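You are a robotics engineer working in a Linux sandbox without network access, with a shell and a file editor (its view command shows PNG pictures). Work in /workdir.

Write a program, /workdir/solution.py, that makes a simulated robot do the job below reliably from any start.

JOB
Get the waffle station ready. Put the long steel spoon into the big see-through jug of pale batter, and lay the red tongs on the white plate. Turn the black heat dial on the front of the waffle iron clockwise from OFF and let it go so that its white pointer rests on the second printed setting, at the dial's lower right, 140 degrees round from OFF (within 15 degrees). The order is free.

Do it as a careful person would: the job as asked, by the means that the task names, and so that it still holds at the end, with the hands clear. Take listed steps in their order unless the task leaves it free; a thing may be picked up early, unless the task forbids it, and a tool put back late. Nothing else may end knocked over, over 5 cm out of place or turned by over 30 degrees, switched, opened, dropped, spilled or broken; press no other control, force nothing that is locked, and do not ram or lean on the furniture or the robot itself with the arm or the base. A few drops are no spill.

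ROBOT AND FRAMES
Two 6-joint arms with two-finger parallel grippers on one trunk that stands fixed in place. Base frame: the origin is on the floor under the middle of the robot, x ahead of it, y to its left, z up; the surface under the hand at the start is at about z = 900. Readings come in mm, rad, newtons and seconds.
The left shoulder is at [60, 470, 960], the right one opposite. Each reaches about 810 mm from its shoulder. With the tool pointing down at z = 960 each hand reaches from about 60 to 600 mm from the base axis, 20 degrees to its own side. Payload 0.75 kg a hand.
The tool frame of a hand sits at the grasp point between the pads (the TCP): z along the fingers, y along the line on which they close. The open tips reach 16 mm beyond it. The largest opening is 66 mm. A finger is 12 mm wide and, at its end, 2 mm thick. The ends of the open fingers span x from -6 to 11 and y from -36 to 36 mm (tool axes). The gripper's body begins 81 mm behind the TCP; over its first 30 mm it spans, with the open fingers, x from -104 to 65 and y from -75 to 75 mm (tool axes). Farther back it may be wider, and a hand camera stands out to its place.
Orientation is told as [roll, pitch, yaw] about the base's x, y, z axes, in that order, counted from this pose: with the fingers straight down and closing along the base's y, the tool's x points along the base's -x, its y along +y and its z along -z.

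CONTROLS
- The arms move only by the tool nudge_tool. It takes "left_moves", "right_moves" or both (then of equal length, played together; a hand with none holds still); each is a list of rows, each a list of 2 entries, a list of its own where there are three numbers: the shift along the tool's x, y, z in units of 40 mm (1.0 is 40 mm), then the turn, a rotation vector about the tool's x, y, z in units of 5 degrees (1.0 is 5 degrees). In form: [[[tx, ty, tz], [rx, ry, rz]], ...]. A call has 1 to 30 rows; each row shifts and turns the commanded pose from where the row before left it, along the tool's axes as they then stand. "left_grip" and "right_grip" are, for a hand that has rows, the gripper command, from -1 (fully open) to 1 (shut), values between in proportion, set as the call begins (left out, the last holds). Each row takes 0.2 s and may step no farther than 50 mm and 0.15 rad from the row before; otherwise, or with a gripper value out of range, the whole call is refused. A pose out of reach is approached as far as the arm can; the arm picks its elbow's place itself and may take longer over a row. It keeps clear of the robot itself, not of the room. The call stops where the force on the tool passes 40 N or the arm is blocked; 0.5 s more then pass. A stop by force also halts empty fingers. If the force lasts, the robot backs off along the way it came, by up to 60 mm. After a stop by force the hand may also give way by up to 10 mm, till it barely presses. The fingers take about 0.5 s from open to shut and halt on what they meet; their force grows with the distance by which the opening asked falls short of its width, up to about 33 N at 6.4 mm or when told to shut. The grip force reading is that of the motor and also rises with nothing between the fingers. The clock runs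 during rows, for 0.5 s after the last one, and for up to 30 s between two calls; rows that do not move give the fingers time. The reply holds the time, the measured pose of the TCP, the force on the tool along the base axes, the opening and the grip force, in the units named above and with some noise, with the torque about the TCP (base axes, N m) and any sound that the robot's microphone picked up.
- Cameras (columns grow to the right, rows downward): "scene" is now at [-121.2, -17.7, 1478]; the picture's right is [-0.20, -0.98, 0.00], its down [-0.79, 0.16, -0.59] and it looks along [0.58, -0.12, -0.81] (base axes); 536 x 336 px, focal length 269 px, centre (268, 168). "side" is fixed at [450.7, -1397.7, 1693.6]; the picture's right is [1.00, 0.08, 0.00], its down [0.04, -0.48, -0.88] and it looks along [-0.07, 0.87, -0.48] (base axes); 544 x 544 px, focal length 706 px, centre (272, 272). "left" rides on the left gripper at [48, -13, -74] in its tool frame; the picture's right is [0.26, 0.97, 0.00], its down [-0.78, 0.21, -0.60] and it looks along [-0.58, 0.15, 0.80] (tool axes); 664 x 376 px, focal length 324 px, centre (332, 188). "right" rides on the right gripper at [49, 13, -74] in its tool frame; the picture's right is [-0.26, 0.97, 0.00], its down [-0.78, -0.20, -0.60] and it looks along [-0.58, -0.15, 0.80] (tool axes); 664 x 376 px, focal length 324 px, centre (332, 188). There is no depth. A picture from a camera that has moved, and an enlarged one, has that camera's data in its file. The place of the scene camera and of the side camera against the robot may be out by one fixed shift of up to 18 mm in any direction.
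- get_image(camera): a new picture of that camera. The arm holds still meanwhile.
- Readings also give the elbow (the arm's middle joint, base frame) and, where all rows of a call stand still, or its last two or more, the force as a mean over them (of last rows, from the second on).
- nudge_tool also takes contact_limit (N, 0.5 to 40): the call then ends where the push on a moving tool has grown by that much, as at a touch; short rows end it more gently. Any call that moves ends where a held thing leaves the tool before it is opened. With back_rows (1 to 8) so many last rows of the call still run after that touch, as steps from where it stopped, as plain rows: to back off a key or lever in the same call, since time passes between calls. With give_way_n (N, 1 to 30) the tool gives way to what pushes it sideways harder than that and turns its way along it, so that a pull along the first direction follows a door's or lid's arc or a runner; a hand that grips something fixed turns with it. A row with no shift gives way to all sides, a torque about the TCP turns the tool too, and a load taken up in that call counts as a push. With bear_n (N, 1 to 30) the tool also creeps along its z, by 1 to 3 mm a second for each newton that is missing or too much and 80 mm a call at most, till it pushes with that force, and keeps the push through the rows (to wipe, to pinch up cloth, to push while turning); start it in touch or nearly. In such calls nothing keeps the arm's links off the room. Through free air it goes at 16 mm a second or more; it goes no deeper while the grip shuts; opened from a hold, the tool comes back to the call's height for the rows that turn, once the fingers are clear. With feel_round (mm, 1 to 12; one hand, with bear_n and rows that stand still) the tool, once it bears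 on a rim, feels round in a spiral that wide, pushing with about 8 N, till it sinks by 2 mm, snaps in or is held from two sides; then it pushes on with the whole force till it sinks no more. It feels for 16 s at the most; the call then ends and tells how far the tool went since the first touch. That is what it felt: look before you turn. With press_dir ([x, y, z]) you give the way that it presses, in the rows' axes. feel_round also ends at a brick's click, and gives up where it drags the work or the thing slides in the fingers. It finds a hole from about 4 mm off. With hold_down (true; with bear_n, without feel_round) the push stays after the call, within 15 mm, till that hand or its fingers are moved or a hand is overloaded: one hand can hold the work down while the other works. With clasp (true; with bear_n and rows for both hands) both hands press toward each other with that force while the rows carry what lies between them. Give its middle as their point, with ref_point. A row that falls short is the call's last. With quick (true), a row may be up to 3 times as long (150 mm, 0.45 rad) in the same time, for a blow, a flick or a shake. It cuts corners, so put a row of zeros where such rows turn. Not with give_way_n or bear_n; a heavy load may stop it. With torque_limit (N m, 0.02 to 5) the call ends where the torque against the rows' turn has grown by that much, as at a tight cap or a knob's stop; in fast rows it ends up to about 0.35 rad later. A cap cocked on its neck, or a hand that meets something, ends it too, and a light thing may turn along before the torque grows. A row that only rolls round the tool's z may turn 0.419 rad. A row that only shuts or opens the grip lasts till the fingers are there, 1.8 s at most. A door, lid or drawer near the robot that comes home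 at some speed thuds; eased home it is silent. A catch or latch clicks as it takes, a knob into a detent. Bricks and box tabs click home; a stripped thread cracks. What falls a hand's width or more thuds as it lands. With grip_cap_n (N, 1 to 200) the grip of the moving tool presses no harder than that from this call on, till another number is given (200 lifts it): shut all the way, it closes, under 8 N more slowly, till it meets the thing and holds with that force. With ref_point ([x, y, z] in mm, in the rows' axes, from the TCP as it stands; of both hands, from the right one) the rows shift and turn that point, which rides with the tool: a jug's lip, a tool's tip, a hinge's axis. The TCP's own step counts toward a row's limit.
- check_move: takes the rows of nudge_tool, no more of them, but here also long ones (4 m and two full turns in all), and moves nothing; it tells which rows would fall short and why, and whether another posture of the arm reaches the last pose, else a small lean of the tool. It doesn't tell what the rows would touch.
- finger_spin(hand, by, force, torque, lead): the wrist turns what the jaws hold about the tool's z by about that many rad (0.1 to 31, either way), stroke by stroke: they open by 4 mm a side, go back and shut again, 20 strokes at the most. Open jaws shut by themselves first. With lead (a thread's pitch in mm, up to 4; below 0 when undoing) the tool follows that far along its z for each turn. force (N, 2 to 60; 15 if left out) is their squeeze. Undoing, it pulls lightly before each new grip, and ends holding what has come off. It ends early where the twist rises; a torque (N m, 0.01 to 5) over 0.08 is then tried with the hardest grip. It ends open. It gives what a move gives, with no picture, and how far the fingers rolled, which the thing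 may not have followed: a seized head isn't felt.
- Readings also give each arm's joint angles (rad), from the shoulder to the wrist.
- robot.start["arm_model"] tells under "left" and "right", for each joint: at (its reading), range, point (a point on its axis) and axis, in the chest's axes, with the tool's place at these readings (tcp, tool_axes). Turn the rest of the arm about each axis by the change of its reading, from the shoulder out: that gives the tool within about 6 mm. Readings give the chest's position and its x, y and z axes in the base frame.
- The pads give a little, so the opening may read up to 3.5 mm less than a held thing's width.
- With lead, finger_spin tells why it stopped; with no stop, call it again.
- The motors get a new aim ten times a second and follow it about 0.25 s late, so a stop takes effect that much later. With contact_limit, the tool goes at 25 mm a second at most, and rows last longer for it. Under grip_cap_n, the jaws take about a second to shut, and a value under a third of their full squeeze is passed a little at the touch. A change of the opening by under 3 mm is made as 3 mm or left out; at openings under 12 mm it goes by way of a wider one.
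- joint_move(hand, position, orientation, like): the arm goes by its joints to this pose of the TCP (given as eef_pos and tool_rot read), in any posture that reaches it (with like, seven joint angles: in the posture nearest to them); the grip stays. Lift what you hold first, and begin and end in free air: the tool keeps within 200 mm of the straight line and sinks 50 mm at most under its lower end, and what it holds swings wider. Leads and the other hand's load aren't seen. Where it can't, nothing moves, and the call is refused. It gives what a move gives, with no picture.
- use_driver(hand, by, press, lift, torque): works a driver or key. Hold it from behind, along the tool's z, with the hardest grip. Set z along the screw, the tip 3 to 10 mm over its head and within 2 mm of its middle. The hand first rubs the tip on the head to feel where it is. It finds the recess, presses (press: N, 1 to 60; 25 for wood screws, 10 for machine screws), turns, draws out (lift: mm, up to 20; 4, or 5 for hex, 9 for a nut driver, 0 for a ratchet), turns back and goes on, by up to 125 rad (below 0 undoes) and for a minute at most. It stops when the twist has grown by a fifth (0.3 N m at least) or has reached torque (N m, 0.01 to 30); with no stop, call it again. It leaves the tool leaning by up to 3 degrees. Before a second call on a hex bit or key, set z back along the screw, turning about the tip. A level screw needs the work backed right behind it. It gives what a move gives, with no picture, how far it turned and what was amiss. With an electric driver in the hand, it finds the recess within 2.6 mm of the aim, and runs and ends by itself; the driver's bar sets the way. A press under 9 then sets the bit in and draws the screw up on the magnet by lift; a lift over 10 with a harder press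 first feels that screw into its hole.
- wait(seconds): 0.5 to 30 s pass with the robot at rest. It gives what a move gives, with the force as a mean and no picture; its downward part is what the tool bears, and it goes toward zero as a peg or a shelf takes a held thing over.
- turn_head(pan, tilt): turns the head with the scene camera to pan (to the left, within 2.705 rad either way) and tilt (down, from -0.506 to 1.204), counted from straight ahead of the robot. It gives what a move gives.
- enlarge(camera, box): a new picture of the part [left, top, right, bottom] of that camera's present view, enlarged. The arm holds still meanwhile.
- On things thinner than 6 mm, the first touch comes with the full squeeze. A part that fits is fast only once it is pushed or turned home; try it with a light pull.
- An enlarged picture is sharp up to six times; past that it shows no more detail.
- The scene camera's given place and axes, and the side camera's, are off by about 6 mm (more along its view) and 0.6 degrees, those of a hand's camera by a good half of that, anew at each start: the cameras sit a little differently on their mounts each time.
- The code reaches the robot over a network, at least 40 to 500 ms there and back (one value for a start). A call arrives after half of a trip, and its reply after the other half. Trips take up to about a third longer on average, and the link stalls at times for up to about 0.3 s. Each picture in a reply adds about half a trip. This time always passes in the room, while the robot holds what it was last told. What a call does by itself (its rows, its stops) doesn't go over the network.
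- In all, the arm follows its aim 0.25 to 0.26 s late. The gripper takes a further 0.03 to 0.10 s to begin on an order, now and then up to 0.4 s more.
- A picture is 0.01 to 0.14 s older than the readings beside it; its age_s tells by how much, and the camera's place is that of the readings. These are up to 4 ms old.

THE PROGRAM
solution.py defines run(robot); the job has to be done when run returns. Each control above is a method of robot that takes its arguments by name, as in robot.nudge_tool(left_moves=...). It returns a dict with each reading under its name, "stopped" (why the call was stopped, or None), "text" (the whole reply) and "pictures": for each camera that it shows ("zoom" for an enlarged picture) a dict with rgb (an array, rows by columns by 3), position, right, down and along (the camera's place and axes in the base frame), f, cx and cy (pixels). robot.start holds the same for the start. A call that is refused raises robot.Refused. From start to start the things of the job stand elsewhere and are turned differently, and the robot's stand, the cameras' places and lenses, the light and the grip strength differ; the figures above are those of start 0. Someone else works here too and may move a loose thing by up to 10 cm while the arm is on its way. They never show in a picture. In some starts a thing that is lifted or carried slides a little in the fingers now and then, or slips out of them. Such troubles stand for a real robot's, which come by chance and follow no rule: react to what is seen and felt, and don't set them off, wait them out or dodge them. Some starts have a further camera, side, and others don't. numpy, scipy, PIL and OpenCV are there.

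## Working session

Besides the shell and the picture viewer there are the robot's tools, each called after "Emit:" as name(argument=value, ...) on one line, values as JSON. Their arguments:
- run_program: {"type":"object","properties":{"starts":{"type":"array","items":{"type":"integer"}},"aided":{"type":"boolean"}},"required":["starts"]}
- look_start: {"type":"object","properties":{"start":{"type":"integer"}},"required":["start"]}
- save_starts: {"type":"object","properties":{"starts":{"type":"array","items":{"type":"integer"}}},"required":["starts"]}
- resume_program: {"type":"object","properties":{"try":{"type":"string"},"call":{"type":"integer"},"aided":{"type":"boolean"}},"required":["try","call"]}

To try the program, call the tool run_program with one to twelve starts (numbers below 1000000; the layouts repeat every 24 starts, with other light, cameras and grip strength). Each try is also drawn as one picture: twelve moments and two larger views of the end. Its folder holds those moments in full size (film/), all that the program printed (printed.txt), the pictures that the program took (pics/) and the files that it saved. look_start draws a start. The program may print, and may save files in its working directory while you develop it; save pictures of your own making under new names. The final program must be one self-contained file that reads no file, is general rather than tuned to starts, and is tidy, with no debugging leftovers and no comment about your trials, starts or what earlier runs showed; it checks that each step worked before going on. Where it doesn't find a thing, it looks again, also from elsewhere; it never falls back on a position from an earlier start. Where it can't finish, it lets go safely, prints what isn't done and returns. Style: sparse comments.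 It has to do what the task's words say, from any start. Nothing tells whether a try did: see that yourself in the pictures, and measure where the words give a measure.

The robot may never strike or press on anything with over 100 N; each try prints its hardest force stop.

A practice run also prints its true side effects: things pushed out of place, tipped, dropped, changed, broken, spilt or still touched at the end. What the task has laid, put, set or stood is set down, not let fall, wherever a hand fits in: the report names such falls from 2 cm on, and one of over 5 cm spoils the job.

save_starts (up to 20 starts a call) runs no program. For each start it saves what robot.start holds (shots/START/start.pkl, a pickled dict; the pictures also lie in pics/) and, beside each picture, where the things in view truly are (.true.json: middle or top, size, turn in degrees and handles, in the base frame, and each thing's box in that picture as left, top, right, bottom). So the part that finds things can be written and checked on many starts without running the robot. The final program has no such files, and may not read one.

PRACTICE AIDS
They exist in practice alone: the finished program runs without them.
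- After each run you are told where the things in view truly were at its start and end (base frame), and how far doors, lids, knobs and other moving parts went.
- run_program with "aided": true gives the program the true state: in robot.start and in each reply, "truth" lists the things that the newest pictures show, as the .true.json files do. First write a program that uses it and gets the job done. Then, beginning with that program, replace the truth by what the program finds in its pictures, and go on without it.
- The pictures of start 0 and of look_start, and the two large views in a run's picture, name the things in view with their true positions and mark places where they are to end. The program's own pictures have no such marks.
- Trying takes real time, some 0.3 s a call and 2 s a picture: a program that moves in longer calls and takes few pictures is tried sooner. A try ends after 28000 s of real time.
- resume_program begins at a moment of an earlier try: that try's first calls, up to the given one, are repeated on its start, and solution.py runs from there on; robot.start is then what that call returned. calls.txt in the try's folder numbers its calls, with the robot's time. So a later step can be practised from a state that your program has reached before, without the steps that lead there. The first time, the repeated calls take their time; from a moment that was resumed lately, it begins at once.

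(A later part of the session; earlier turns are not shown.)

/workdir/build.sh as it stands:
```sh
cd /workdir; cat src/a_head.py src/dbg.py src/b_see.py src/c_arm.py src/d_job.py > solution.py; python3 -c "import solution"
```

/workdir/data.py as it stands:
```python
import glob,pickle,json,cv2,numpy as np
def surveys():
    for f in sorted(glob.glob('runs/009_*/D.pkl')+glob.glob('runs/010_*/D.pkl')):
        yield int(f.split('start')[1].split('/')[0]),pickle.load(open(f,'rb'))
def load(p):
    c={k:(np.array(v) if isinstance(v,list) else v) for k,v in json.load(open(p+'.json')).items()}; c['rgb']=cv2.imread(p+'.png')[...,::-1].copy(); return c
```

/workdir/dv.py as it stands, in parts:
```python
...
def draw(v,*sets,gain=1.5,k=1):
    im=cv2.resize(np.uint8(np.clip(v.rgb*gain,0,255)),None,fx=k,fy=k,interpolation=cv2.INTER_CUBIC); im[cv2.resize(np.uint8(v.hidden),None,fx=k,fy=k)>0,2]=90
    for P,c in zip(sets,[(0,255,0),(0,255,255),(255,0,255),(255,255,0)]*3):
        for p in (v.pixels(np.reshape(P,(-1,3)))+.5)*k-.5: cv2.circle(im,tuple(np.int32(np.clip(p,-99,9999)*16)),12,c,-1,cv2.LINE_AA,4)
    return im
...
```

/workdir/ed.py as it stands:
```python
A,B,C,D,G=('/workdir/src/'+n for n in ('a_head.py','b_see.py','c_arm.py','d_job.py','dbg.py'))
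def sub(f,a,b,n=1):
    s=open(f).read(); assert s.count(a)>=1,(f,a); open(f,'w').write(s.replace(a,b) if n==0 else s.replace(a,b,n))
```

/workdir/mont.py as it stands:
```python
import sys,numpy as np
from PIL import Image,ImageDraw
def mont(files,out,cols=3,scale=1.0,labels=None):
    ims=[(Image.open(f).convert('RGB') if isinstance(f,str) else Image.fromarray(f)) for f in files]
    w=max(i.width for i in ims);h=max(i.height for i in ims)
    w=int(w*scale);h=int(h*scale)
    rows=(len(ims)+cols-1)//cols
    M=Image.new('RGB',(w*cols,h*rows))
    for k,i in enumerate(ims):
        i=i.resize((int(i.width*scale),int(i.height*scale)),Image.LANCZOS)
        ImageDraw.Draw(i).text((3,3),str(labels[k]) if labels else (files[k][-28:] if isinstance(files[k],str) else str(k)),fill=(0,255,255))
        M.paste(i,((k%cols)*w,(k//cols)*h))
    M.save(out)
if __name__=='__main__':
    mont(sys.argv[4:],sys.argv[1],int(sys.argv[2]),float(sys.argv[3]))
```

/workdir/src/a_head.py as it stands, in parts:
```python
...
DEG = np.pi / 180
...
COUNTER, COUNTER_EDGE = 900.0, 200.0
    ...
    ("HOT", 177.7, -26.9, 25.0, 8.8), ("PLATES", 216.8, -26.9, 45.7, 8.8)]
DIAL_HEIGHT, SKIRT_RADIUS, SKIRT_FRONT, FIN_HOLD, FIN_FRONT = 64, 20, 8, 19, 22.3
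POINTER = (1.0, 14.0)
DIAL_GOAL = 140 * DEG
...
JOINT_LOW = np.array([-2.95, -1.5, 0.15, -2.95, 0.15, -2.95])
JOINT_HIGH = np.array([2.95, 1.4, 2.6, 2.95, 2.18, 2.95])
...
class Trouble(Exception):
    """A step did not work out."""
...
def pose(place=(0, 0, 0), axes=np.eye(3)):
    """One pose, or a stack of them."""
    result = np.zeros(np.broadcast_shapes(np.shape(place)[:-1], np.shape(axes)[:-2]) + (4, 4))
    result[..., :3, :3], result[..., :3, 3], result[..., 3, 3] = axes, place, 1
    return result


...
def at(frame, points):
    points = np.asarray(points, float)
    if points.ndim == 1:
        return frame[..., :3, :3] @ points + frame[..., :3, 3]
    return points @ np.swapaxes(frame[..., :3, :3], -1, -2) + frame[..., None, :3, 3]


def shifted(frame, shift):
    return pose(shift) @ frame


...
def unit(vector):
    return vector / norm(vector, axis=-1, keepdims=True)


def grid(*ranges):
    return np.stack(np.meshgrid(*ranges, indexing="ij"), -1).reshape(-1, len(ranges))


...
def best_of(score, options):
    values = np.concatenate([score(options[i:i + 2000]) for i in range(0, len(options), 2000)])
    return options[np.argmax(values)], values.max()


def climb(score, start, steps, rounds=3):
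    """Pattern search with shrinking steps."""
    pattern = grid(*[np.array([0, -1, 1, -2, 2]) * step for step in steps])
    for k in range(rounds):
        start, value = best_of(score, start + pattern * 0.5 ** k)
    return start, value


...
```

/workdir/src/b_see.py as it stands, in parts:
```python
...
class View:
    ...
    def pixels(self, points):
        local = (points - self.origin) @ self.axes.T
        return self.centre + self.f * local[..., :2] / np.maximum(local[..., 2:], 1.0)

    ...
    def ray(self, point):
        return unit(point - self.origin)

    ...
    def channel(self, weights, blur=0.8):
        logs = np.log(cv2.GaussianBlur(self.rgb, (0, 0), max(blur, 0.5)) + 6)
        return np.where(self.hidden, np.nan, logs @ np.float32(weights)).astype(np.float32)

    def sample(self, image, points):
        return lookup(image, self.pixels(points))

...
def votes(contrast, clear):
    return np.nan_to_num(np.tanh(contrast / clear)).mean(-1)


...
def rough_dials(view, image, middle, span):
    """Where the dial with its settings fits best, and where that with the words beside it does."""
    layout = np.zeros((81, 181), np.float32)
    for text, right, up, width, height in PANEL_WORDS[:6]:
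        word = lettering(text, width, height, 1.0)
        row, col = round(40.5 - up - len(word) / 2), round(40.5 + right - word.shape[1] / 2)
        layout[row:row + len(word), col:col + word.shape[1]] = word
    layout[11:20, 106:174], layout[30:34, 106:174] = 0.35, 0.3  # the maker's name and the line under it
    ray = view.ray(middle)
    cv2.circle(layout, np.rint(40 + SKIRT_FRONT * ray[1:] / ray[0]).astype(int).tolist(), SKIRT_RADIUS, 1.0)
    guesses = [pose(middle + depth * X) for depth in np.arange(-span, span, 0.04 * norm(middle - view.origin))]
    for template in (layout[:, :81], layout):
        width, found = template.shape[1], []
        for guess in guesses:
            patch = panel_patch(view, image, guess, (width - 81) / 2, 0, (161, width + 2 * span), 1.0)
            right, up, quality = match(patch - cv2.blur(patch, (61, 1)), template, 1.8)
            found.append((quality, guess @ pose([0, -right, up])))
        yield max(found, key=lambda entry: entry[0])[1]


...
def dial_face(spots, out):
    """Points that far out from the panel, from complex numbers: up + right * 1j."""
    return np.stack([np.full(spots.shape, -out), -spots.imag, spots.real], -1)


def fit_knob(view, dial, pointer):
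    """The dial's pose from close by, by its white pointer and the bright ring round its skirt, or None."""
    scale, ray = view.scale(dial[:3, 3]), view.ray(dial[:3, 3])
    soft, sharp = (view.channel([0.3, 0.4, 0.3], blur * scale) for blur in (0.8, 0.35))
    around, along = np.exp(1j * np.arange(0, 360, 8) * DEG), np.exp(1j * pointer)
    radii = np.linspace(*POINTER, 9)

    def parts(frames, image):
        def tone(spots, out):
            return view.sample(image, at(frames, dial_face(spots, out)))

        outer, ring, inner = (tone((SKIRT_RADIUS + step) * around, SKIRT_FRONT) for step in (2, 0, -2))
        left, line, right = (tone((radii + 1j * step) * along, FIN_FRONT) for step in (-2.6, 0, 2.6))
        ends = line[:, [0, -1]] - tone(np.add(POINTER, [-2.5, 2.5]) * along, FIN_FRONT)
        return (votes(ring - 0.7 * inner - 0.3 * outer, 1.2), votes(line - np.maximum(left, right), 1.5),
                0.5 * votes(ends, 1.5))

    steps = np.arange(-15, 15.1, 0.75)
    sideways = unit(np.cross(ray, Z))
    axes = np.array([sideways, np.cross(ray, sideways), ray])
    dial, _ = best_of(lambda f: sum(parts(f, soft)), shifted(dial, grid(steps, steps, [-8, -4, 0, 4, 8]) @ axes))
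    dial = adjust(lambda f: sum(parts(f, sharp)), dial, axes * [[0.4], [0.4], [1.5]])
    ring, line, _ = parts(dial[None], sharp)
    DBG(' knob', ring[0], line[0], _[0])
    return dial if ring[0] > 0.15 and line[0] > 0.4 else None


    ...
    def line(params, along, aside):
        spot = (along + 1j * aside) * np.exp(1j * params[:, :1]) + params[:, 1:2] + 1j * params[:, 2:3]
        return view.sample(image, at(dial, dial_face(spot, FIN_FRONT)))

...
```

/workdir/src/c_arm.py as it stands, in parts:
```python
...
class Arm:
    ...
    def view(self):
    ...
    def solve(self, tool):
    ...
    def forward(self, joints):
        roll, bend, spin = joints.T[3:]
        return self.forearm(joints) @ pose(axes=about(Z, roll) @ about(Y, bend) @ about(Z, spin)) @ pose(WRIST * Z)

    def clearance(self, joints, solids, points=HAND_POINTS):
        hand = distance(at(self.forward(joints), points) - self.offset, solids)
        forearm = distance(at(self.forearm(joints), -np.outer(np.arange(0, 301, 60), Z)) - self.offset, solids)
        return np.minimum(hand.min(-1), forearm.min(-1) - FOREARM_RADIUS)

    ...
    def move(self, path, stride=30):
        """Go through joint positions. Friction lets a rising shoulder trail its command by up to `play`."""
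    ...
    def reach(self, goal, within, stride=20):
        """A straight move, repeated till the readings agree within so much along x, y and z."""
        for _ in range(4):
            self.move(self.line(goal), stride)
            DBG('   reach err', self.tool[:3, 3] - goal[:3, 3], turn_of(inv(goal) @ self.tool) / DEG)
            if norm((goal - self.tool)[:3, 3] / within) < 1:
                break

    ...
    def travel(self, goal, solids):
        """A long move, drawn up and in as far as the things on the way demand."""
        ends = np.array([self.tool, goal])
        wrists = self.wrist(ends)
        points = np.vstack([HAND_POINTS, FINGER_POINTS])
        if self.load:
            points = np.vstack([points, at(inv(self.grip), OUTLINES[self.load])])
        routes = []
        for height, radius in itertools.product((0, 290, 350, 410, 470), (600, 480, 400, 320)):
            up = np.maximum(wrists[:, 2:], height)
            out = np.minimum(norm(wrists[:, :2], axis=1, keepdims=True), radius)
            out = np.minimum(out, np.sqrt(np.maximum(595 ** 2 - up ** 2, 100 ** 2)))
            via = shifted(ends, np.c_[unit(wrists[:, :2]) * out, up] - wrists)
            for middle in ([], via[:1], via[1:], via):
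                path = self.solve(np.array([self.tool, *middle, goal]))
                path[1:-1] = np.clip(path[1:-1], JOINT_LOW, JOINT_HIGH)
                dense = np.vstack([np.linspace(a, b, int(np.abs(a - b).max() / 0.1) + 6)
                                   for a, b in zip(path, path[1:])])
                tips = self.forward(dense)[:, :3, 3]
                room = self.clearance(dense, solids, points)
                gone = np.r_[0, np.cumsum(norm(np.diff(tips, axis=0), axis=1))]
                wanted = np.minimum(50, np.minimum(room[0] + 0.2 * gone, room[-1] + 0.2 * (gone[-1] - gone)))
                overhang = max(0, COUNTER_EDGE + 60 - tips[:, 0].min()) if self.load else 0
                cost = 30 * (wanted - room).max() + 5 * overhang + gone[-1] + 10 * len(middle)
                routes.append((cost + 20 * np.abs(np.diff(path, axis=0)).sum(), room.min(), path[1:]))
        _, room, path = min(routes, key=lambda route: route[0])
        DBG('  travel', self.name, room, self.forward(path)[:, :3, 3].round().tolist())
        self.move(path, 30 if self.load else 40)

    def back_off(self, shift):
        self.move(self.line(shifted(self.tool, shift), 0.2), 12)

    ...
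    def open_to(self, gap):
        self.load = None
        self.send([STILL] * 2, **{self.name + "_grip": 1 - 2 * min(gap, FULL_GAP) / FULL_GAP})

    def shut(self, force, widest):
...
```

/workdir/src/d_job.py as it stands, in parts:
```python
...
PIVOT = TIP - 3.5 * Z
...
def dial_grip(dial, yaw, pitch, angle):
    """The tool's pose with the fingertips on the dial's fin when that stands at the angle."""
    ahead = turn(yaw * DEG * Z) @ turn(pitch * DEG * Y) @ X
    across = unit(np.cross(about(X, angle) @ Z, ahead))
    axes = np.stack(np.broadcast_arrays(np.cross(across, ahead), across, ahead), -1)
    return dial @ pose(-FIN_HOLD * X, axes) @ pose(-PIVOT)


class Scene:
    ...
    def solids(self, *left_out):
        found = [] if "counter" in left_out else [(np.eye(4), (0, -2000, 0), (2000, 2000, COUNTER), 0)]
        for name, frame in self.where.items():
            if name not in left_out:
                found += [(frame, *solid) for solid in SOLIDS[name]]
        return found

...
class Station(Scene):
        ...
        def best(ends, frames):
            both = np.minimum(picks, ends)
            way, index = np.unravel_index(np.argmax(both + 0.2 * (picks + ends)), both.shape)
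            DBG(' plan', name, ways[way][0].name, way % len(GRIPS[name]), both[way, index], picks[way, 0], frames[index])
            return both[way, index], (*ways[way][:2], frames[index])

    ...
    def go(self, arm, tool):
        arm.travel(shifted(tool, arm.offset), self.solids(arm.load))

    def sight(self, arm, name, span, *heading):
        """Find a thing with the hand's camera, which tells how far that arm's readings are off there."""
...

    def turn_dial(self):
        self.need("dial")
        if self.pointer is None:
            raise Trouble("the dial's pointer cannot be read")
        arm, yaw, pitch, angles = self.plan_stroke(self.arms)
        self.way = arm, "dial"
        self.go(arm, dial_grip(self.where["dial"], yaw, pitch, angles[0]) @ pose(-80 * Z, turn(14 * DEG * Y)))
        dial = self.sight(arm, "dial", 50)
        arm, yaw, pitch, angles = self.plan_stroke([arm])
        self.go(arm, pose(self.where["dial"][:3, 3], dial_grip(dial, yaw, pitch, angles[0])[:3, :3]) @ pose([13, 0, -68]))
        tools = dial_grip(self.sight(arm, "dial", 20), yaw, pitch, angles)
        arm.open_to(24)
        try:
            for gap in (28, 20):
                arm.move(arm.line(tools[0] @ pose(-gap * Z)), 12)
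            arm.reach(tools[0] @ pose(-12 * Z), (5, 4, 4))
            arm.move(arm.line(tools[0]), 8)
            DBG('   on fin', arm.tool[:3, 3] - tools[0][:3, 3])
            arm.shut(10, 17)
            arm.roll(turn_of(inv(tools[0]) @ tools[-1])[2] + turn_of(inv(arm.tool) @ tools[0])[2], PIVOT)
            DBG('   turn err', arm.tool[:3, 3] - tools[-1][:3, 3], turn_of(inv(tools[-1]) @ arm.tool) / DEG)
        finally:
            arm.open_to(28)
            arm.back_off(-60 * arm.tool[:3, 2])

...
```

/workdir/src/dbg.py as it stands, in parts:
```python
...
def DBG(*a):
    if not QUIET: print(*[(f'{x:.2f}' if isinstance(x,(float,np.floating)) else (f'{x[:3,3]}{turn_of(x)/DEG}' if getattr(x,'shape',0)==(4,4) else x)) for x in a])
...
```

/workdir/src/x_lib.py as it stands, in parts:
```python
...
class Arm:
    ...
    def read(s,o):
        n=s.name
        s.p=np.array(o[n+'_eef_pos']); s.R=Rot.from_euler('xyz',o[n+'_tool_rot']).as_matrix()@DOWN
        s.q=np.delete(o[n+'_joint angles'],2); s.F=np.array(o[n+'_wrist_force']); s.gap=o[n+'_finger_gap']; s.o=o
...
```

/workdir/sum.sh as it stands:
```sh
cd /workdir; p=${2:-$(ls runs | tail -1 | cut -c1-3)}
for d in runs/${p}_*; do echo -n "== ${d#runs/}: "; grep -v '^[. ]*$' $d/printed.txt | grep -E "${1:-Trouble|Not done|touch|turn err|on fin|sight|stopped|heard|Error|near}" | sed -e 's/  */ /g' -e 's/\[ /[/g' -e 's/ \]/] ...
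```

```bash
cd /workdir && python3 -c "
import json
for t in json.load(open('shots/0/pics/000_scene.true.json')):
    print(t) if 'dial' in str(t) else 0" | cut -c1-700; cat > t21.py <<'E'
from dv import *
S.QUIET=True
out=pickle.load(open('near.pkl','rb'))
ims=[]
for p,v,t,F,far,now in out:
    K=fit_knob(v,F,now*DEG)
    if K is None: continue
    a=np.exp(1j*np.arange(0,360,15)*DEG)
    pts=lambda F: at(F,np.vstack([dial_face(20*a,8),dial_face(np.array([0,16,-16])*np.exp(1j*now*DEG),FIN_FRONT)]))
    k=3
    im=draw(v,pts(F),pts(K),k=k,gain=2.2); c=(v.pixels(at(F,-10*X))*k).astype(int)
    im=np.pad(im,((300,300),(300,300),(0,0)))[c[1]+300-190:c[1]+300+190,c[0]+300-190:c[0]+300+190]
    ims.append((t[2,0]>0,im)); print(p,t[2,0]>0,now,(K-F)[:3,3],v.origin-F[:3,3])
sel=[im for f,im in ims if f][:3]+[im for f,im in ims if not f][:5]
cv2.imwrite('v/k.png',np.vstack([np.hstack(sel[:4]),np.hstack(sel[4:8])])[...,::-1])
E
python3 t21.py
```

```text
runs/016_start13/pics/061_left.png False 0.0 [ 6.5 -0.3 -0.1] [-133.9   -5.     8.9]
runs/016_start13/pics/089_left.png False 150.2 [ 8.3  0.9 -1.4] [-132.9  -29.7    3.8]
runs/016_start13/pics/101_left.png False 150.2 [ 8.2  1.5 -1.2] [-131.5  -32.8    9.5]
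runs/017_start0/pics/103_left.png False 0.0 [ 5.4 -0.3 -0.5] [-146.9   -7.     8.2]
runs/017_start1/pics/051_left.png False 0.0 [ 5.5 -0.7 -0.1] [-147.6   26.4   19.1]
runs/017_start14/pics/048_left.png False 0.0 [ 8.4 -0.8 -2.3] [-157.7   13.8   55.9]
runs/017_start14/pics/050_left.png False 0.0 [ 5.4 -0.4 -0.1] [-142.7   13.1    6.6]
runs/017_start17/pics/053_left.png False 0.0 [ 5.4  0.2 -0.3] [-148.3  -11.7    8.2]
runs/017_start17/pics/071_left.png False 0.0 [4.  0.1 0.2] [-149.7  -11.2   -6.5]
runs/017_start17/pics/099_right.png False 147.9 [ 5.2 -0.1 -0.8] [-138.   -41.3    4.2]
runs/017_start2/pics/097_left.png False 0.0 [ 5.4  0.3 -0.2] [-145.9  -18.     9. ]
runs/017_start5/pics/065_left.png False 0.0 [ 5.4  0.2 -0.3] [-148.5  -15.3   10.5]
runs/018_start1/pics/052_left.png False 0.0 [ 6.5 -0.9 -0.1] [-153.4   28.6   14.2]
runs/018_start14/pics/048_right.png False 0.0 [ 6.8 -0.6 -1.3] [-167.2   10.9   61.8]
runs/018_start14/pics/051_right.png False 0.0 [ 6.4 -1.  -0.4] [-151.3   22.9   20. ]
runs/018_start17/pics/053_left.png False 0.0 [5.1 0.3 0.4] [-148.5  -20.1   -2.4]
runs/018_start17/pics/070_left.png False 0.0 [4.  0.3 0.5] [-149.3  -21.4   -3.6]
runs/018_start17/pics/093_left.png False 0.0 [ 5.5  0.3 -0. ] [-148.   -19.2    3.2]
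runs/018_start19/pics/082_left.png False 0.0 [ 5.7  0.3 -0.6] [-145.7  -12.    28.4]
runs/018_start19/pics/197_left.png False 0.0 [ 5.8  0.3 -0.5] [-148.6  -12.5   27.5]
runs/018_start19/pics/228_left.png False 0.0 [ 6.1  0.2 -0.6] [-148.4  -10.8   27.2]
runs/018_start5/pics/066_left.png False 0.0 [ 5.4  0.  -0.5] [-151.4  -18.1   13.4]
runs/019_start1/pics/064_left.png False 0.0 [ 5.7  0.4 -0.9] [-159.4  -25.5   33.3]
runs/019_start1/pics/089_left.png False 161.4 [ 8.5  1.8 -1.9] [-159.7  -50.7   16.1]
runs/019_start14/pics/061_right.png True 0.0 [ 1.2 -0.7  1.5] [-81.1 -19.2 138.9]
runs/019_start14/pics/084_left.png False 30.2 [ 7.1 -1.2 -1.3] [-164.7   28.8   54.2]
runs/019_start14/pics/086_left.png False 30.2 [ 5.8 -1.9 -0.3] [-147.9   50.5   13.8]
runs/019_start17/pics/069_right.png True 0.0 [ 4.3 -0.6 -3.8] [-77.1  16.6 123.6]
runs/019_start17/pics/095_right.png True 0.0 [ 4.5 -0.7 -4.1] [-77.8  17.3 124.5]
runs/019_start17/pics/120_right.png True 0.0 [ 2.6  0.  -0.9] [-78.4  17.8 124.8]
runs/019_start17/pics/227_right.png True 18.0 [ 4.3 -0.3 -3.2] [-87.1   0.6 119.1]
runs/019_start19/pics/090_right.png True 0.0 [ 3.3 -0.1 -1.7] [-83.2 -13.9 122.8]
runs/019_start5/pics/075_left.png False 0.0 [ 5.4 -0.1 -0.8] [-157.3  -15.9   16.7]
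```

View /workdir/v/k.png

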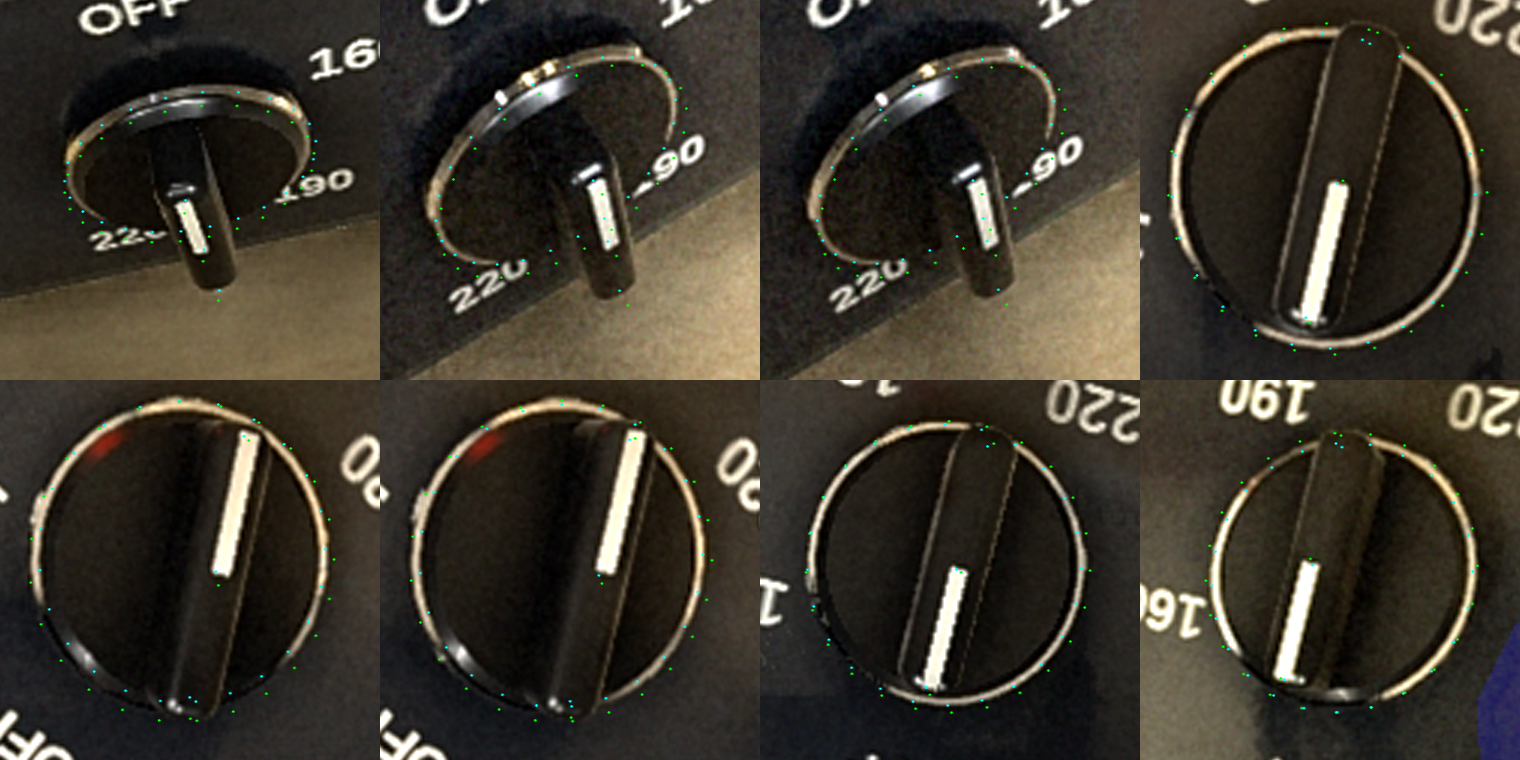

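```bash
cd /workdir && cat > t22.py <<'E'
from dv import *
S.QUIET=True
out=pickle.load(open('near.pkl','rb'))
a=np.exp(1j*np.arange(0,360,4)*DEG)
for p,v,t,F,far,now in out[::1]:
    im=v.channel([.3,.4,.3],1.0)
    def ring(P):
        def tone(s):
            sp=(P[:,:1]+s)*a+P[:,2:3]*1j
            pts=np.stack([-P[:,1:2]+0*sp.real,-sp.imag,sp.real+(0 if t[2,0]>0 else P[:,3:4])],-1)
            if t[2,0]<0: pts[...,0]=-5
            return v.sample(im,at(F,pts))
        return votes(tone(0)-.7*tone(-2)-.3*tone(2),2)
    P,q=best_of(ring,grid(np.arange(18,21,.5),np.arange(0,10,1.),[-1,0,1],[-1,0,1])); P,q=climb(ring,P,[.2,.4,.4,.4])
    s=np.arange(-25,25,.25); best=None
    for off in np.arange(-3,3.1,.25):
        pr=v.sample(im,at(F,dial_face((s+1j*off)*np.exp(1j*now*DEG),FIN_FRONT))[None])[0]
        m=np.nanmean(pr[(s>3)&(s<11)])
        if best is None or m>best[0]: best=m,off,pr
    m,off,pr=best; i=j=128
    while pr[i]>m-.7: i-=1
    while j<199 and pr[j]>m-.7: j+=1
    print(p[5:17],'F' if t[2,0]>0 else ' ',round(now),P,round(q,2),'ptr',off,s[i],s[j])
E
python3 t22.py; grep -h -A12 -i 'heat dial' shots/0/pics/000_scene.true.json | tr -d ' \n' | cut -c1-1500 | grep -o '.\{0,10\}waffleheatdial.\{0,400\}'
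```

```text
016_start13/   0 [19.4  0.   0.2 -0.4] 0.48 ptr 0.25 0.25 16.25
016_start13/   150 [19.1  0.   0.1 -0.9] 0.37 ptr 0.25 1.0 17.0
016_start13/   150 [19.1  0.   0.  -0.7] 0.41 ptr 0.25 1.0 17.0
017_start0/p   0 [19.5  0.   0.2 -0.5] 0.45 ptr 0.25 -0.5 15.5
017_start1/p   0 [19.2  0.   0.3 -0.7] 0.35 ptr 0.0 0.25 16.25
017_start14/   0 [19.3  0.   0.4 -0.3] 0.42 ptr 0.25 1.25 18.0
017_start14/   0 [19.5  0.   0.2 -0.4] 0.38 ptr -0.25 -0.25 15.75
017_start17/   0 [19.4  0.   0.2 -0.4] 0.47 ptr 0.0 -0.25 15.75
017_start17/   0 [19.6  0.   0.2 -0.3] 0.32 ptr 0.0 -0.5 15.5
017_start17/   148 [19.5  0.   0.3 -0.3] 0.33 ptr -0.5 1.25 17.25
017_start2/p   0 [19.4  0.   0.1 -0.4] 0.43 ptr 0.25 0.0 16.25
017_start5/p   0 [19.6  0.   0.3 -0.3] 0.43 ptr 0.25 -0.25 16.0
018_start1/p   0 [19.2  0.   0.4 -0.4] 0.41 ptr -0.25 0.25 16.25
018_start14/   0 [19.4  0.   0.3 -0.3] 0.39 ptr 0.25 1.0 17.5
018_start14/   0 [19.5  0.   0.3 -0.2] 0.38 ptr 0.25 0.5 16.5
018_start17/   0 [19.2  0.   0.2 -0.7] 0.35 ptr 0.25 0.0 15.75
018_start17/   0 [19.6  0.   0.1  0.1] 0.31 ptr 0.25 0.0 16.0
018_start17/   0 [19.3  0.   0.2 -0.6] 0.4 ptr 0.25 -0.25 15.75
018_start19/   0 [19.4  0.   0.2 -0.4] 0.46 ptr 0.0 0.5 16.5
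018_start19/   0 [19.4  0.   0.2 -0.3] 0.43 ptr 0.25 0.5 16.75
018_start19/   0 [19.4  0.   0.2 -0.3] 0.46 ptr 0.25 0.75 16.75
018_start5/p   0 [19.5  0.   0.3 -0.4] 0.38 ptr 0.25 0.0 16.0
019_start1/p   0 [19.5  0.   0.2 -0.3] 0.43 ptr 0.25 0.25 16.5
019_start1/p   161 [19.2  0.   0.  -0.6] 0.39 ptr -0.25 1.0 17.0
019_start14/ F 0 [19.4  5.   0.2 -1. ] 0.22 ptr 0.25 2.5 19.5
019_start14/   30 [19.3  0.   0.2 -0.4] 0.44 ptr -0.25 0.5 16.75
019_start14/   30 [19.4  0.   0.4 -0.5] 0.47 ptr 0.0 0.25 16.5
019_start17/ F 0 [19.4  5.4  0.1 -1. ] 0.24 ptr -0.25 2.5 20.0
019_start17/ F 0 [19.4  5.5  0.2 -1. ] 0.23 ptr -0.25 2.5 20.0
019_start17/ F 0 [19.4  5.3  0.2 -1. ] 0.24 ptr -0.25 2.25 19.75
019_start17/ F 29 [19.4  5.3  0.2 -1. ] 0.25 ptr -0.5 2.0 18.75
019_start17/ F 19 [19.4  5.3  0.1 -1. ] 0.26 ptr -0.5 2.25 18.75
019_start17/ F 18 [19.4  5.2  0.1 -1. ] 0.25 ptr -0.5 2.5 19.25
019_start19/ F 0 [19.5  5.2  0.1 -1. ] 0.23 ptr 0.25 2.25 19.75
019_start5/p   0 [19.5  0.   0.3 -0.5] 0.39 ptr 0.25 -0.5 15.75
,{"name":"waffleheatdial","centre":[532.0,-19.0,964.0],"handles":[[526.0,-19.0,964.0]],"moves":"turns","axis":[1.0,0.0,0.0],"pivot":[539.0,-19.0,964.0],"now":0.0,"shut_open":[0.0,210.0],"box":[217,90,230,104]},{"name":"blenderspeeddial","centre":[650.0,671.0,1066.0],"handles":[[647.0,671.0,1070.0]],"moves":"turns","axis":[0.56,0.0,-0.83],"pivot":[654.0,671.0,1059.0],"now":0.0,"shut_open":[0.0,120.0]}]}
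```

```bash
cd /workdir && python3 - <<'E'
from ed import *
sub(A,'''DIAL_HEIGHT, SKIRT_RADIUS, SKIRT_FRONT, FIN_HOLD, FIN_FRONT = 64, 20, 8, 19, 22.3
POINTER = (1.0, 14.0)''','''DIAL_HEIGHT, RING_RADIUS, RING_FRONT, FIN_HOLD, FIN_FRONT = 64, 19.4, 5, 18, 21.2
POINTER = (1.2, 14.6)''')
sub(B,"np.rint(40 + SKIRT_FRONT * ray[1:] / ray[0]).astype(int).tolist(), SKIRT_RADIUS, 1.0)","np.rint(40 + 8 * ray[1:] / ray[0]).astype(int).tolist(), 20, 1.0)  # the knob's shiny edge")
sub(B,"(SKIRT_RADIUS + step) * around, SKIRT_FRONT)","(RING_RADIUS + step) * around, RING_FRONT)")
sub(B,"ring[0] > 0.15 and line[0] > 0.4","ring[0] > 0.1 and line[0] > 0.3")
sub(D,'''        self.go(arm, pose(self.where["dial"][:3, 3], dial_grip(dial, yaw, pitch, angles[0])[:3, :3]) @ pose([13, 0, -68]))
        tools = dial_grip(self.sight(arm, "dial", 20), yaw, pitch, angles)
        arm.open_to(24)
        try:
            for gap in (28, 20):
                arm.move(arm.line(tools[0] @ pose(-gap * Z)), 12)
            arm.reach(tools[0] @ pose(-12 * Z), (5, 4, 4))
            arm.move(arm.line(tools[0]), 8)
            DBG('   on fin', arm.tool[:3, 3] - tools[0][:3, 3])
            arm.shut(10, 17)
''','''        arm.travel(dial_grip(dial, yaw, pitch, angles[0]) @ pose(-50 * Z), self.solids())
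        dial = self.sight(arm, "dial", 20)
        arm.open_to(30)
        try:
            tools = dial_grip(self.close_in(arm, dial, dial_grip(np.eye(4), yaw, pitch, angles[0])), yaw, pitch, angles)
            arm.shut(10, 17)
''')
sub(D,'''    def turn_dial(self):''','''    def close_in(self, arm, dial, grip):
        """Bring the fingers round the dial's fin by sight; tells where the dial then is."""
        for short in (28, 12, 0, 0, 0):
            arm.move(arm.line(dial @ grip @ pose(-short * Z)), 10)
            dial = fit_knob(arm.view(), dial, self.pointer)
            if dial is None:
                raise Trouble("the dial cannot be seen between the fingers")
            miss = at(inv(dial) @ arm.tool, PIVOT) + FIN_HOLD * X
            DBG('   on fin', short, miss + short * grip[:3, 2], dial[:3, 3])
            if norm(miss / [3, 4, 4]) < 1:
                break
        if norm(miss / [5, 8, 8]) > 1:
            raise Trouble("the fingers do not get round the dial")
        return dial

    def turn_dial(self):''')
sub(D,"arm.open_to(28)\n            arm.back_off(-60","arm.open_to(30)\n            arm.back_off(-60")
s=open(C).read()
i=s.index("        routes = []\n"); j=s.index("        _, room, path = min(routes")
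s=s[:i]+'''        toward_start = (self.tool - goal)[:3, 3] * [1, 1, 0]
        detours, routes = [[]] + [[shifted(goal, share * toward_start)] for share in (0.4, 0.7, 1)], []
        for height, radius in itertools.product((0, 290, 350, 410, 470), (600, 480, 400, 320)):
            up = np.maximum(wrists[:, 2:], height)
            out = np.minimum(norm(wrists[:, :2], axis=1, keepdims=True), radius)
            out = np.minimum(out, np.sqrt(np.maximum(595 ** 2 - up ** 2, 100 ** 2)))
            via = shifted(ends, np.c_[unit(wrists[:, :2]) * out, up] - wrists)
            detours += [via[:1], via[1:], via]
        for middle in detours:
            path = self.solve(np.array([self.tool, *middle, goal]))
            path[1:-1] = np.clip(path[1:-1], JOINT_LOW, JOINT_HIGH)
            dense = np.vstack([np.linspace(a, b, int(np.abs(a - b).max() / 0.1) + 6) for a, b in zip(path, path[1:])])
            tips = self.forward(dense)[:, :3, 3]
            room = self.clearance(dense, solids, points)
            gone = np.r_[0, np.cumsum(norm(np.diff(tips, axis=0), axis=1))]
            wanted = np.minimum(50, np.minimum(room[0] + 0.2 * gone, room[-1] + 0.1 * (gone[-1] - gone)))
            overhang = max(0, COUNTER_EDGE + 100 - tips[:, 0].min()) if self.load else 0
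            cost = 30 * (wanted - room).max() + 4 * overhang + gone[-1] + 10 * len(middle)
            routes.append((cost + 20 * np.abs(np.diff(path, axis=0)).sum(), room.min(), path[1:]))
'''+s[j:]
open(C,'w').write(s)
E
bash build.sh; python3 t18.py | cut -c1-70 | awk 'NR%3==0'
```

```text
016_start13/ _left 150  [61. 79. 40.] [ 2.   0.5 -0.9]
017_start14/ _left 0  [ 3. -0.  4.] None
017_start17/ _left 0  [46. 87. 43.] [-1.7 -0.3 -0.2]
017_start5/p _left 0  [62. 85. 38.] [-0.9 -0.5 -0.1]
018_start14/ right 0  [57. 82. 41.] [-0.6 -0.   0. ]
018_start17/ _left 0  [56. 85. 41.] [-0.9 -0.3 -0. ]
018_start19/ _left 0  [66. 84. 38.] [-0.9 -0.2  0.2]
019_start1/p _left 161  [59. 86. 41.] [ 2.2  0.6 -0.6]
019_start14/ _left 30  [68. 66. 35.] [-0.7 -0.2 -0.2]
019_start17/ right 0 flip [37. 67. 32.] [ 0.8 -0.3 -0.8]
019_start17/ right 18 flip [39. 66. 37.] [ 1.4 -0.2 -1.6]
[3.  3.  3.1 3.2 3.6 4.7 4.8 4.8 4.8 4.8 4.8 4.8 4.8 4.8 4.8 4.8 4.8 4
```

Emit:
run_program(starts=[17,1,16], aided=true)

```text
start 17: the program ran to its end; ended at 297 s after 182 calls; force stops 2, the hardest at 40 N; side effects: none; picture: runs/023_start17/film.png
truly, at the start (base frame, mm): spoon middle [339.0, 196.0, 909.0], turned -4.0 degrees; batter jug middle [570.0, 252.0, 973.0], turned -129.0 degrees; tongs middle [342.0, 2.0, 915.0], turned -172.0 degrees; side plate middle [348.0, -241.0, 910.0], turned 11.0 degrees; waffle heat dial middle [532.0, -69.0, 964.0], turned to 0.0 degrees (shut 0.0, open 210.0); blender speed dial middle [650.0, 621.0, 1066.0], turned to 0.0 degrees (shut 0.0, open 120.0); pulse key middle [655.0, 691.0, 1059.0], slid to -0.0 (shut 0.0, open 2.0)
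truly, at the end (base frame, mm): spoon middle [597.0, 249.0, 992.0], turned 145.0 degrees; batter jug middle [569.0, 251.0, 973.0], turned -131.0 degrees; tongs middle [332.0, -218.0, 930.0], turned 75.0 degrees; side plate middle [348.0, -241.0, 910.0], turned 12.0 degrees; waffle heat dial middle [532.0, -69.0, 964.0], turned to 0.0 degrees (shut 0.0, open 210.0); blender speed dial middle [650.0, 621.0, 1066.0], turned to 0.0 degrees (shut 0.0, open 120.0)
truly, parts that move: waffle heat dial turns from 0 (shut) to 210 (open) degrees: 0 at the start, 0 to 0 on the way, 0 at the end; blender speed dial turns from 0 (shut) to 120 (open) degrees: 0 at the start, 0 to 0 on the way, 0 at the end; pulse key slides from 0 (shut) to 2 (open) mm: -0 at the start, -0 to -0 on the way, -0 at the end; top counter unit drawer slides from 0 (shut) to 475 (open) mm: 0 at the start, 0 to 0 on the way, 0 at the end; second counter unit drawer slides from 0 (shut) to 475 (open) mm: 0 at the start, 0 to 0 on the way, 0 at the end; waffle iron lid turns from 0 (shut) to 86 (open) degrees: -0 at the start, -0 to -0 on the way, -0 at the end; frothing disc turns from 0 (shut) to 360 (open) degrees: 0 at the start, 0 to 0 on the way, 0 at the end; blender hood turns from 0 (shut) to 98 (open) degrees: -0 at the start, -0 to -0 on the way, -0 at the end
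                                                                                                                                                                                                                                                                                                                                                                                                                                                                                                                                                                                                                                                                                                                                                                                                                                                                                                                                                                                                                                                                                                                                                                                                                                                                                                                                                                                                                                                                                                                                                                                                                                                                                                                                                                                                                                                                                                                                                                                                                                                                                                                                                                                                                                                                                                                                                                                                                                                                                                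                                                                                                  .

start 1: the program ran to its end; ended at 292 s after 181 calls; force stops 0; side effects: none; picture: runs/023_start1/film.png
truly, at the start (base frame, mm): spoon middle [390.0, 195.0, 909.0], turned 66.0 degrees; batter jug middle [592.0, 273.0, 973.0], turned 17.0 degrees; tongs middle [300.0, -151.0, 915.0], turned -123.0 degrees; side plate middle [361.0, -463.0, 910.0], turned -11.0 degrees; waffle heat dial middle [532.0, 31.0, 964.0], turned to 0.0 degrees (shut 0.0, open 210.0); blender speed dial middle [650.0, 721.0, 1066.0], turned to 0.0 degrees (shut 0.0, open 120.0)
truly, at the end (base frame, mm): spoon middle [602.0, 251.0, 995.0], turned 136.0 degrees; batter jug middle [592.0, 273.0, 973.0], turned 17.0 degrees; tongs middle [355.0, -486.0, 932.0], turned -179.0 degrees; side plate middle [361.0, -463.0, 910.0], turned -11.0 degrees; waffle heat dial middle [532.0, 31.0, 964.0], turned to 137.8 degrees (shut 0.0, open 210.0)
truly, parts that move: waffle heat dial turns from 0 (shut) to 210 (open) degrees: 0 at the start, 0 to 137.8 on the way, 137.8 at the end; blender speed dial turns from 0 (shut) to 120 (open) degrees: 0 at the start, 0 to 0 on the way, 0 at the end; top counter unit drawer slides from 0 (shut) to 475 (open) mm: 0 at the start, 0 to 0 on the way, 0 at the end; second counter unit drawer slides from 0 (shut) to 475 (open) mm: 0 at the start, 0 to 0 on the way, 0 at the end; waffle iron lid turns from 0 (shut) to 86 (open) degrees: -0 at the start, -0 to -0 on the way, -0 at the end
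                                                                                                                                                                                                                                                                                                                                                                                                                                                                                                                                                                                                                                                                                                                                                                                                                                                                                                                                                                                                                                                                                                                                                                                                                                                                                                                                                                                                                                                                                                                                                                                                                                                                                                                                                                                                                                                                                                                                                                                                                                                                                                                                                                                                                                                                                                                                                                                                                                                                                                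                                                                                                  .

start 16: the program ran to its end; ended at 146 s after 106 calls; force stops 1, the hardest at 40 N; side effects: none; picture: runs/023_start16/film.png
truly, at the start (base frame, mm): spoon middle [312.0, 287.0, 909.0], turned 141.0 degrees; batter jug middle [590.0, 151.0, 973.0], turned -179.0 degrees; tongs middle [373.0, -85.0, 915.0], turned -179.0 degrees; side plate middle [345.0, -408.0, 910.0], turned -148.0 degrees; waffle heat dial middle [532.0, -19.0, 964.0], turned to 0.0 degrees (shut 0.0, open 210.0); blender speed dial middle [650.0, 671.0, 1066.0], turned to 0.0 degrees (shut 0.0, open 120.0)
truly, at the end (base frame, mm): spoon middle [628.0, 143.0, 992.0], turned 151.0 degrees; batter jug middle [590.0, 151.0, 973.0], turned -179.0 degrees; tongs middle [334.0, -421.0, 932.0], turned 130.0 degrees; side plate middle [345.0, -408.0, 910.0], turned -148.0 degrees; waffle heat dial middle [532.0, -19.0, 964.0], turned to 143.7 degrees (shut 0.0, open 210.0)
truly, parts that move: waffle heat dial turns from 0 (shut) to 210 (open) degrees: 0 at the start, 0 to 143.7 on the way, 143.7 at the end; blender speed dial turns from 0 (shut) to 120 (open) degrees: 0 at the start, 0 to 0 on the way, 0 at the end; top counter unit drawer slides from 0 (shut) to 475 (open) mm: 0 at the start, 0 to 0 on the way, 0 at the end; second counter unit drawer slides from 0 (shut) to 475 (open) mm: 0 at the start, 0 to 0 on the way, 0 at the end; waffle iron lid turns from 0 (shut) to 86 (open) degrees: -0 at the start, -0 to -0 on the way, -0 at the end; right counter cupboard door turns from 0 (shut) to 108 (open) degrees: 0 at the start, 0 to 0 on the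 way, 0 at the end
                                                                                                                                                                                                                                                                                                                                                                                                                                                                                                                                                                                                                                                                                                                                                                                                                                                                                                                                                                                                                                                                                                                                                                                                                                                                                                                                                                                                                                                                                                                                                                                                                                                                                                                                                                                                                                                                                                                                                                                                                                                                                                                                                                                                                                                                                                                                                                                                                                                                             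                                                                                                                     .
```

```bash
cd /workdir && bash sum.sh "Trouble|Not done|touch|turn err|on fin|knob|stroke|plan|stopped|heard|Error|force|sight dial" | cut -c1-3000
```

```text
== 023_start1:  plan tongs right 1 0.96 1.00; T-4.; T-1.2; stroke 0.44 left 0 29 [-1.1 140.]; dial 0.64; stroke 0.44 left 0 29 [-1.1 140.]; dial 0.55; knob 0.34 0.86 0.33; on fin 28 [-1.5 -1.8 -7.5] [545.2 54.9 947.9]; knob 0.18 0.86 0.41; on fin 12 [-1.5 4.4 -12.9] [545.1 55.1 949.7]; knob 0.19 0.88 0.40; on fin 0 [4.7 3.7 -1.3] [541.2 52.7 951.8]; knob 0.19 0.88 0.40; on fin 0 [2.9 0.8 -1.9] [541.2 52.8 951.8]; knob 0.18 0.88 0.39; on fin 0 [0.7 -0.5 -2.2] [540.8 52.6 951.6]; #63 t92.1 l 21 {} [510.5 44.1 967.3] F [1. -3. 1.] gap 0.00 16.90 stopped in row 13 (left hand): the held thing left the tool; the comma 68.20; turn err [-1. -4.5 9.2] [0. -0.6 -59.1]; stroke 0.44 left 0 29 [69. 140.]; dial 0.73; stroke 0.44 left 0 29 [69. 140.]; dial 0.82; knob 0.45 0.70 0.38; on fin 28 [-1.4 3.4 -6.8] [545.9 50.4 946.]; knob 0.44 0.65 0.37; on fin 12 [-0.5 0.8 -3.9] [546.1 49.7 947.5]; knob 0.41 0.11 0.24;Trouble: the dial cannot be seen between the fingers; stroke 0.31 right 10 24 [265.9 320.]; dial 0.36; stroke 0.37 right 5 24 [265.9 320.]; dial 0;Trouble: the hand's camera does not find the dial; plan spoon left 1 0.94 0.99; T-6.7; T21.6; stroke 0.24 left 0 29 [86.6 140.]; dial 1.00; stroke 0.24 left 0 29 [86.6 140.]; dial 1.00; knob 0.42 0.67 0.37; on fin 28 [-2.8 3.3 -8.] [545.1 50.4 945.6]; knob 0.38 0.64 0.37; on fin 12 [1.3 0.7 -2.1] [543.6 50.2 947.9]; knob 0.35 0.60 0.35; on fin 0 [-5. 2.4 0.7] [547.6 48.3 946.9]; knob -0.00 0.51 0.25;Trouble: the dial cannot be seen between the fingers; stroke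 0.11 right 10 24 [291. 320.]; dial 0.36; stroke 0.19 right 5 24 [291. 320.]; dial 0.27; knob 0.45 0.77 0.40; on fin 28 [-1.1 -1.5 -0.2] [545.5 32.8 966.2]; knob 0.38 0.70 0.41; on fin 12 [3.1 -0.4 -3.2] [543.1 31.8 966.5]; knob 0.33 0.71 0.40; on fin 0 [-1. 1.2 -0.] [542.1 31.3 967.1]; turn err [0.8 3.3 1.5] [0.2 -0.3 -1.1];
== 023_start16:  plan tongs right 3 0.83 0.90; T0.4; T2.9; stroke 0.37 left -5 29 [0. 140.]; dial 0.64; stroke 0.40 left -5 29 [0. 140.]; dial 0.55; knob 0.48 0.85 0.40; on fin 28 [0.8 2.9 -7.4] [545.5 -15.8 963.3]; knob 0.32 0.88 0.41; on fin 12 [-0.5 0.7 -5.2] [545.5 -16.1 963.5]; knob 0.23 0.88 0.35; on fin 0 [-0.3 -0.5 -2.4] [546.2 -16.4 963.2]; #61 t74.4 l 20 {} [517. -15.7 968.7] F [-5. 5. 0.] gap 12.20 11.10 stopped in row 9 (left hand): the force on the tool passed its limit a 48.30 stops so far: 1, the hard; turn err [-2.1 -0.1 0.9] [0.4 0.3 -1.4]; plan spoon left 1 0.01 0.56; plan spoon left 3 0.01 1.00; T3.1; T-2.5;
== 023_start17:  plan tongs right 3 0.82 0.85;Trouble: the tongs cannot be seen under the hand; plan tongs right 7 0.72 0.80; T-4.2; T-1.6; stroke -0.13 right -15 40 [180.8 320.]; dial 0.55; stroke -0.10 right -20 40 [180.8 320.]; dial 0;Trouble: the hand's camera does not find the dial; stroke -0.33 right -15 40 [179.6 320.]; dial 0.64; stroke -0.30 right -20 40 [179.6 320.]; dial 0;Trouble: the hand's camera does not find the dial; stroke -0.35 left -25 34 [-0.8 69.6]; dial 0.55; stroke -0.35 left -25 34 [-0.8 69.6]; dial 0.82; knob 0.28 0.82 0.37; on fin 28 [-2.2 3.9 -16.2] [550.1 -60.2 959.7]; knob 0.21 0.81 0.37; on fin 12 [1.1 0.5 -8.1] [548.4 -60.9 960.1]; #94 t150.6 l 2 {} [516.8 -61.9 968.6] F [-3. 5. -1.] gap 29.90 0.10 stopped in row 2 (left hand): the force on the tool passed its limit a 0.00 stops so far: 1, the hard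;Trouble: the left arm was stopped: stopped in row 2 (left hand): the force on the tool passed its limit at 40 N (the readings are from after the stop); the commanded pose; plan spoon left 1 0.91 0.99; T-0.3; T-0.5; stroke -0.53 right -15 40 [180. 320.]; dial 0.55; stroke -0.50 right -20 40 [180. 320.]; dial 0;Trouble: the hand's camera does not find the dial; stroke -0.56 left -25 34 [0.4 70.2]; dial 0.55; stroke -0.56 left -25 34 [0.4 70.2]; dial 0.91; knob 0.36 0.80 0.40; on fin 28 [-1.4 1.1 -9.4] [548.8 -60.3 959.5]; knob 0.22 0.83 0.32; on fin 12 [0.5 0.6 -4.6] [548.6 -61.4 959.9]; #159 t264.1 l 2 {} [516.6 -64.4 970.6] F [-2. 4. -2.] gap 30.40 0.00 stopped in row 2 (left hand): the force on the tool passed its limit a 0.00 stops so far: 2, the har;Trouble: the left arm was stopped: stopped in row 2 (left hand): the force on the tool passed its limit at 40 N (the readings are from after the stop); the commanded pose; stroke -0.73 right -15 40 [179.2 320.]; dial 0.55; stroke -0.70 right -20 40 [179.2 320.]; dial 0;Trouble: the hand's camera does not find the dial;Not done: dial on its second setting;
```

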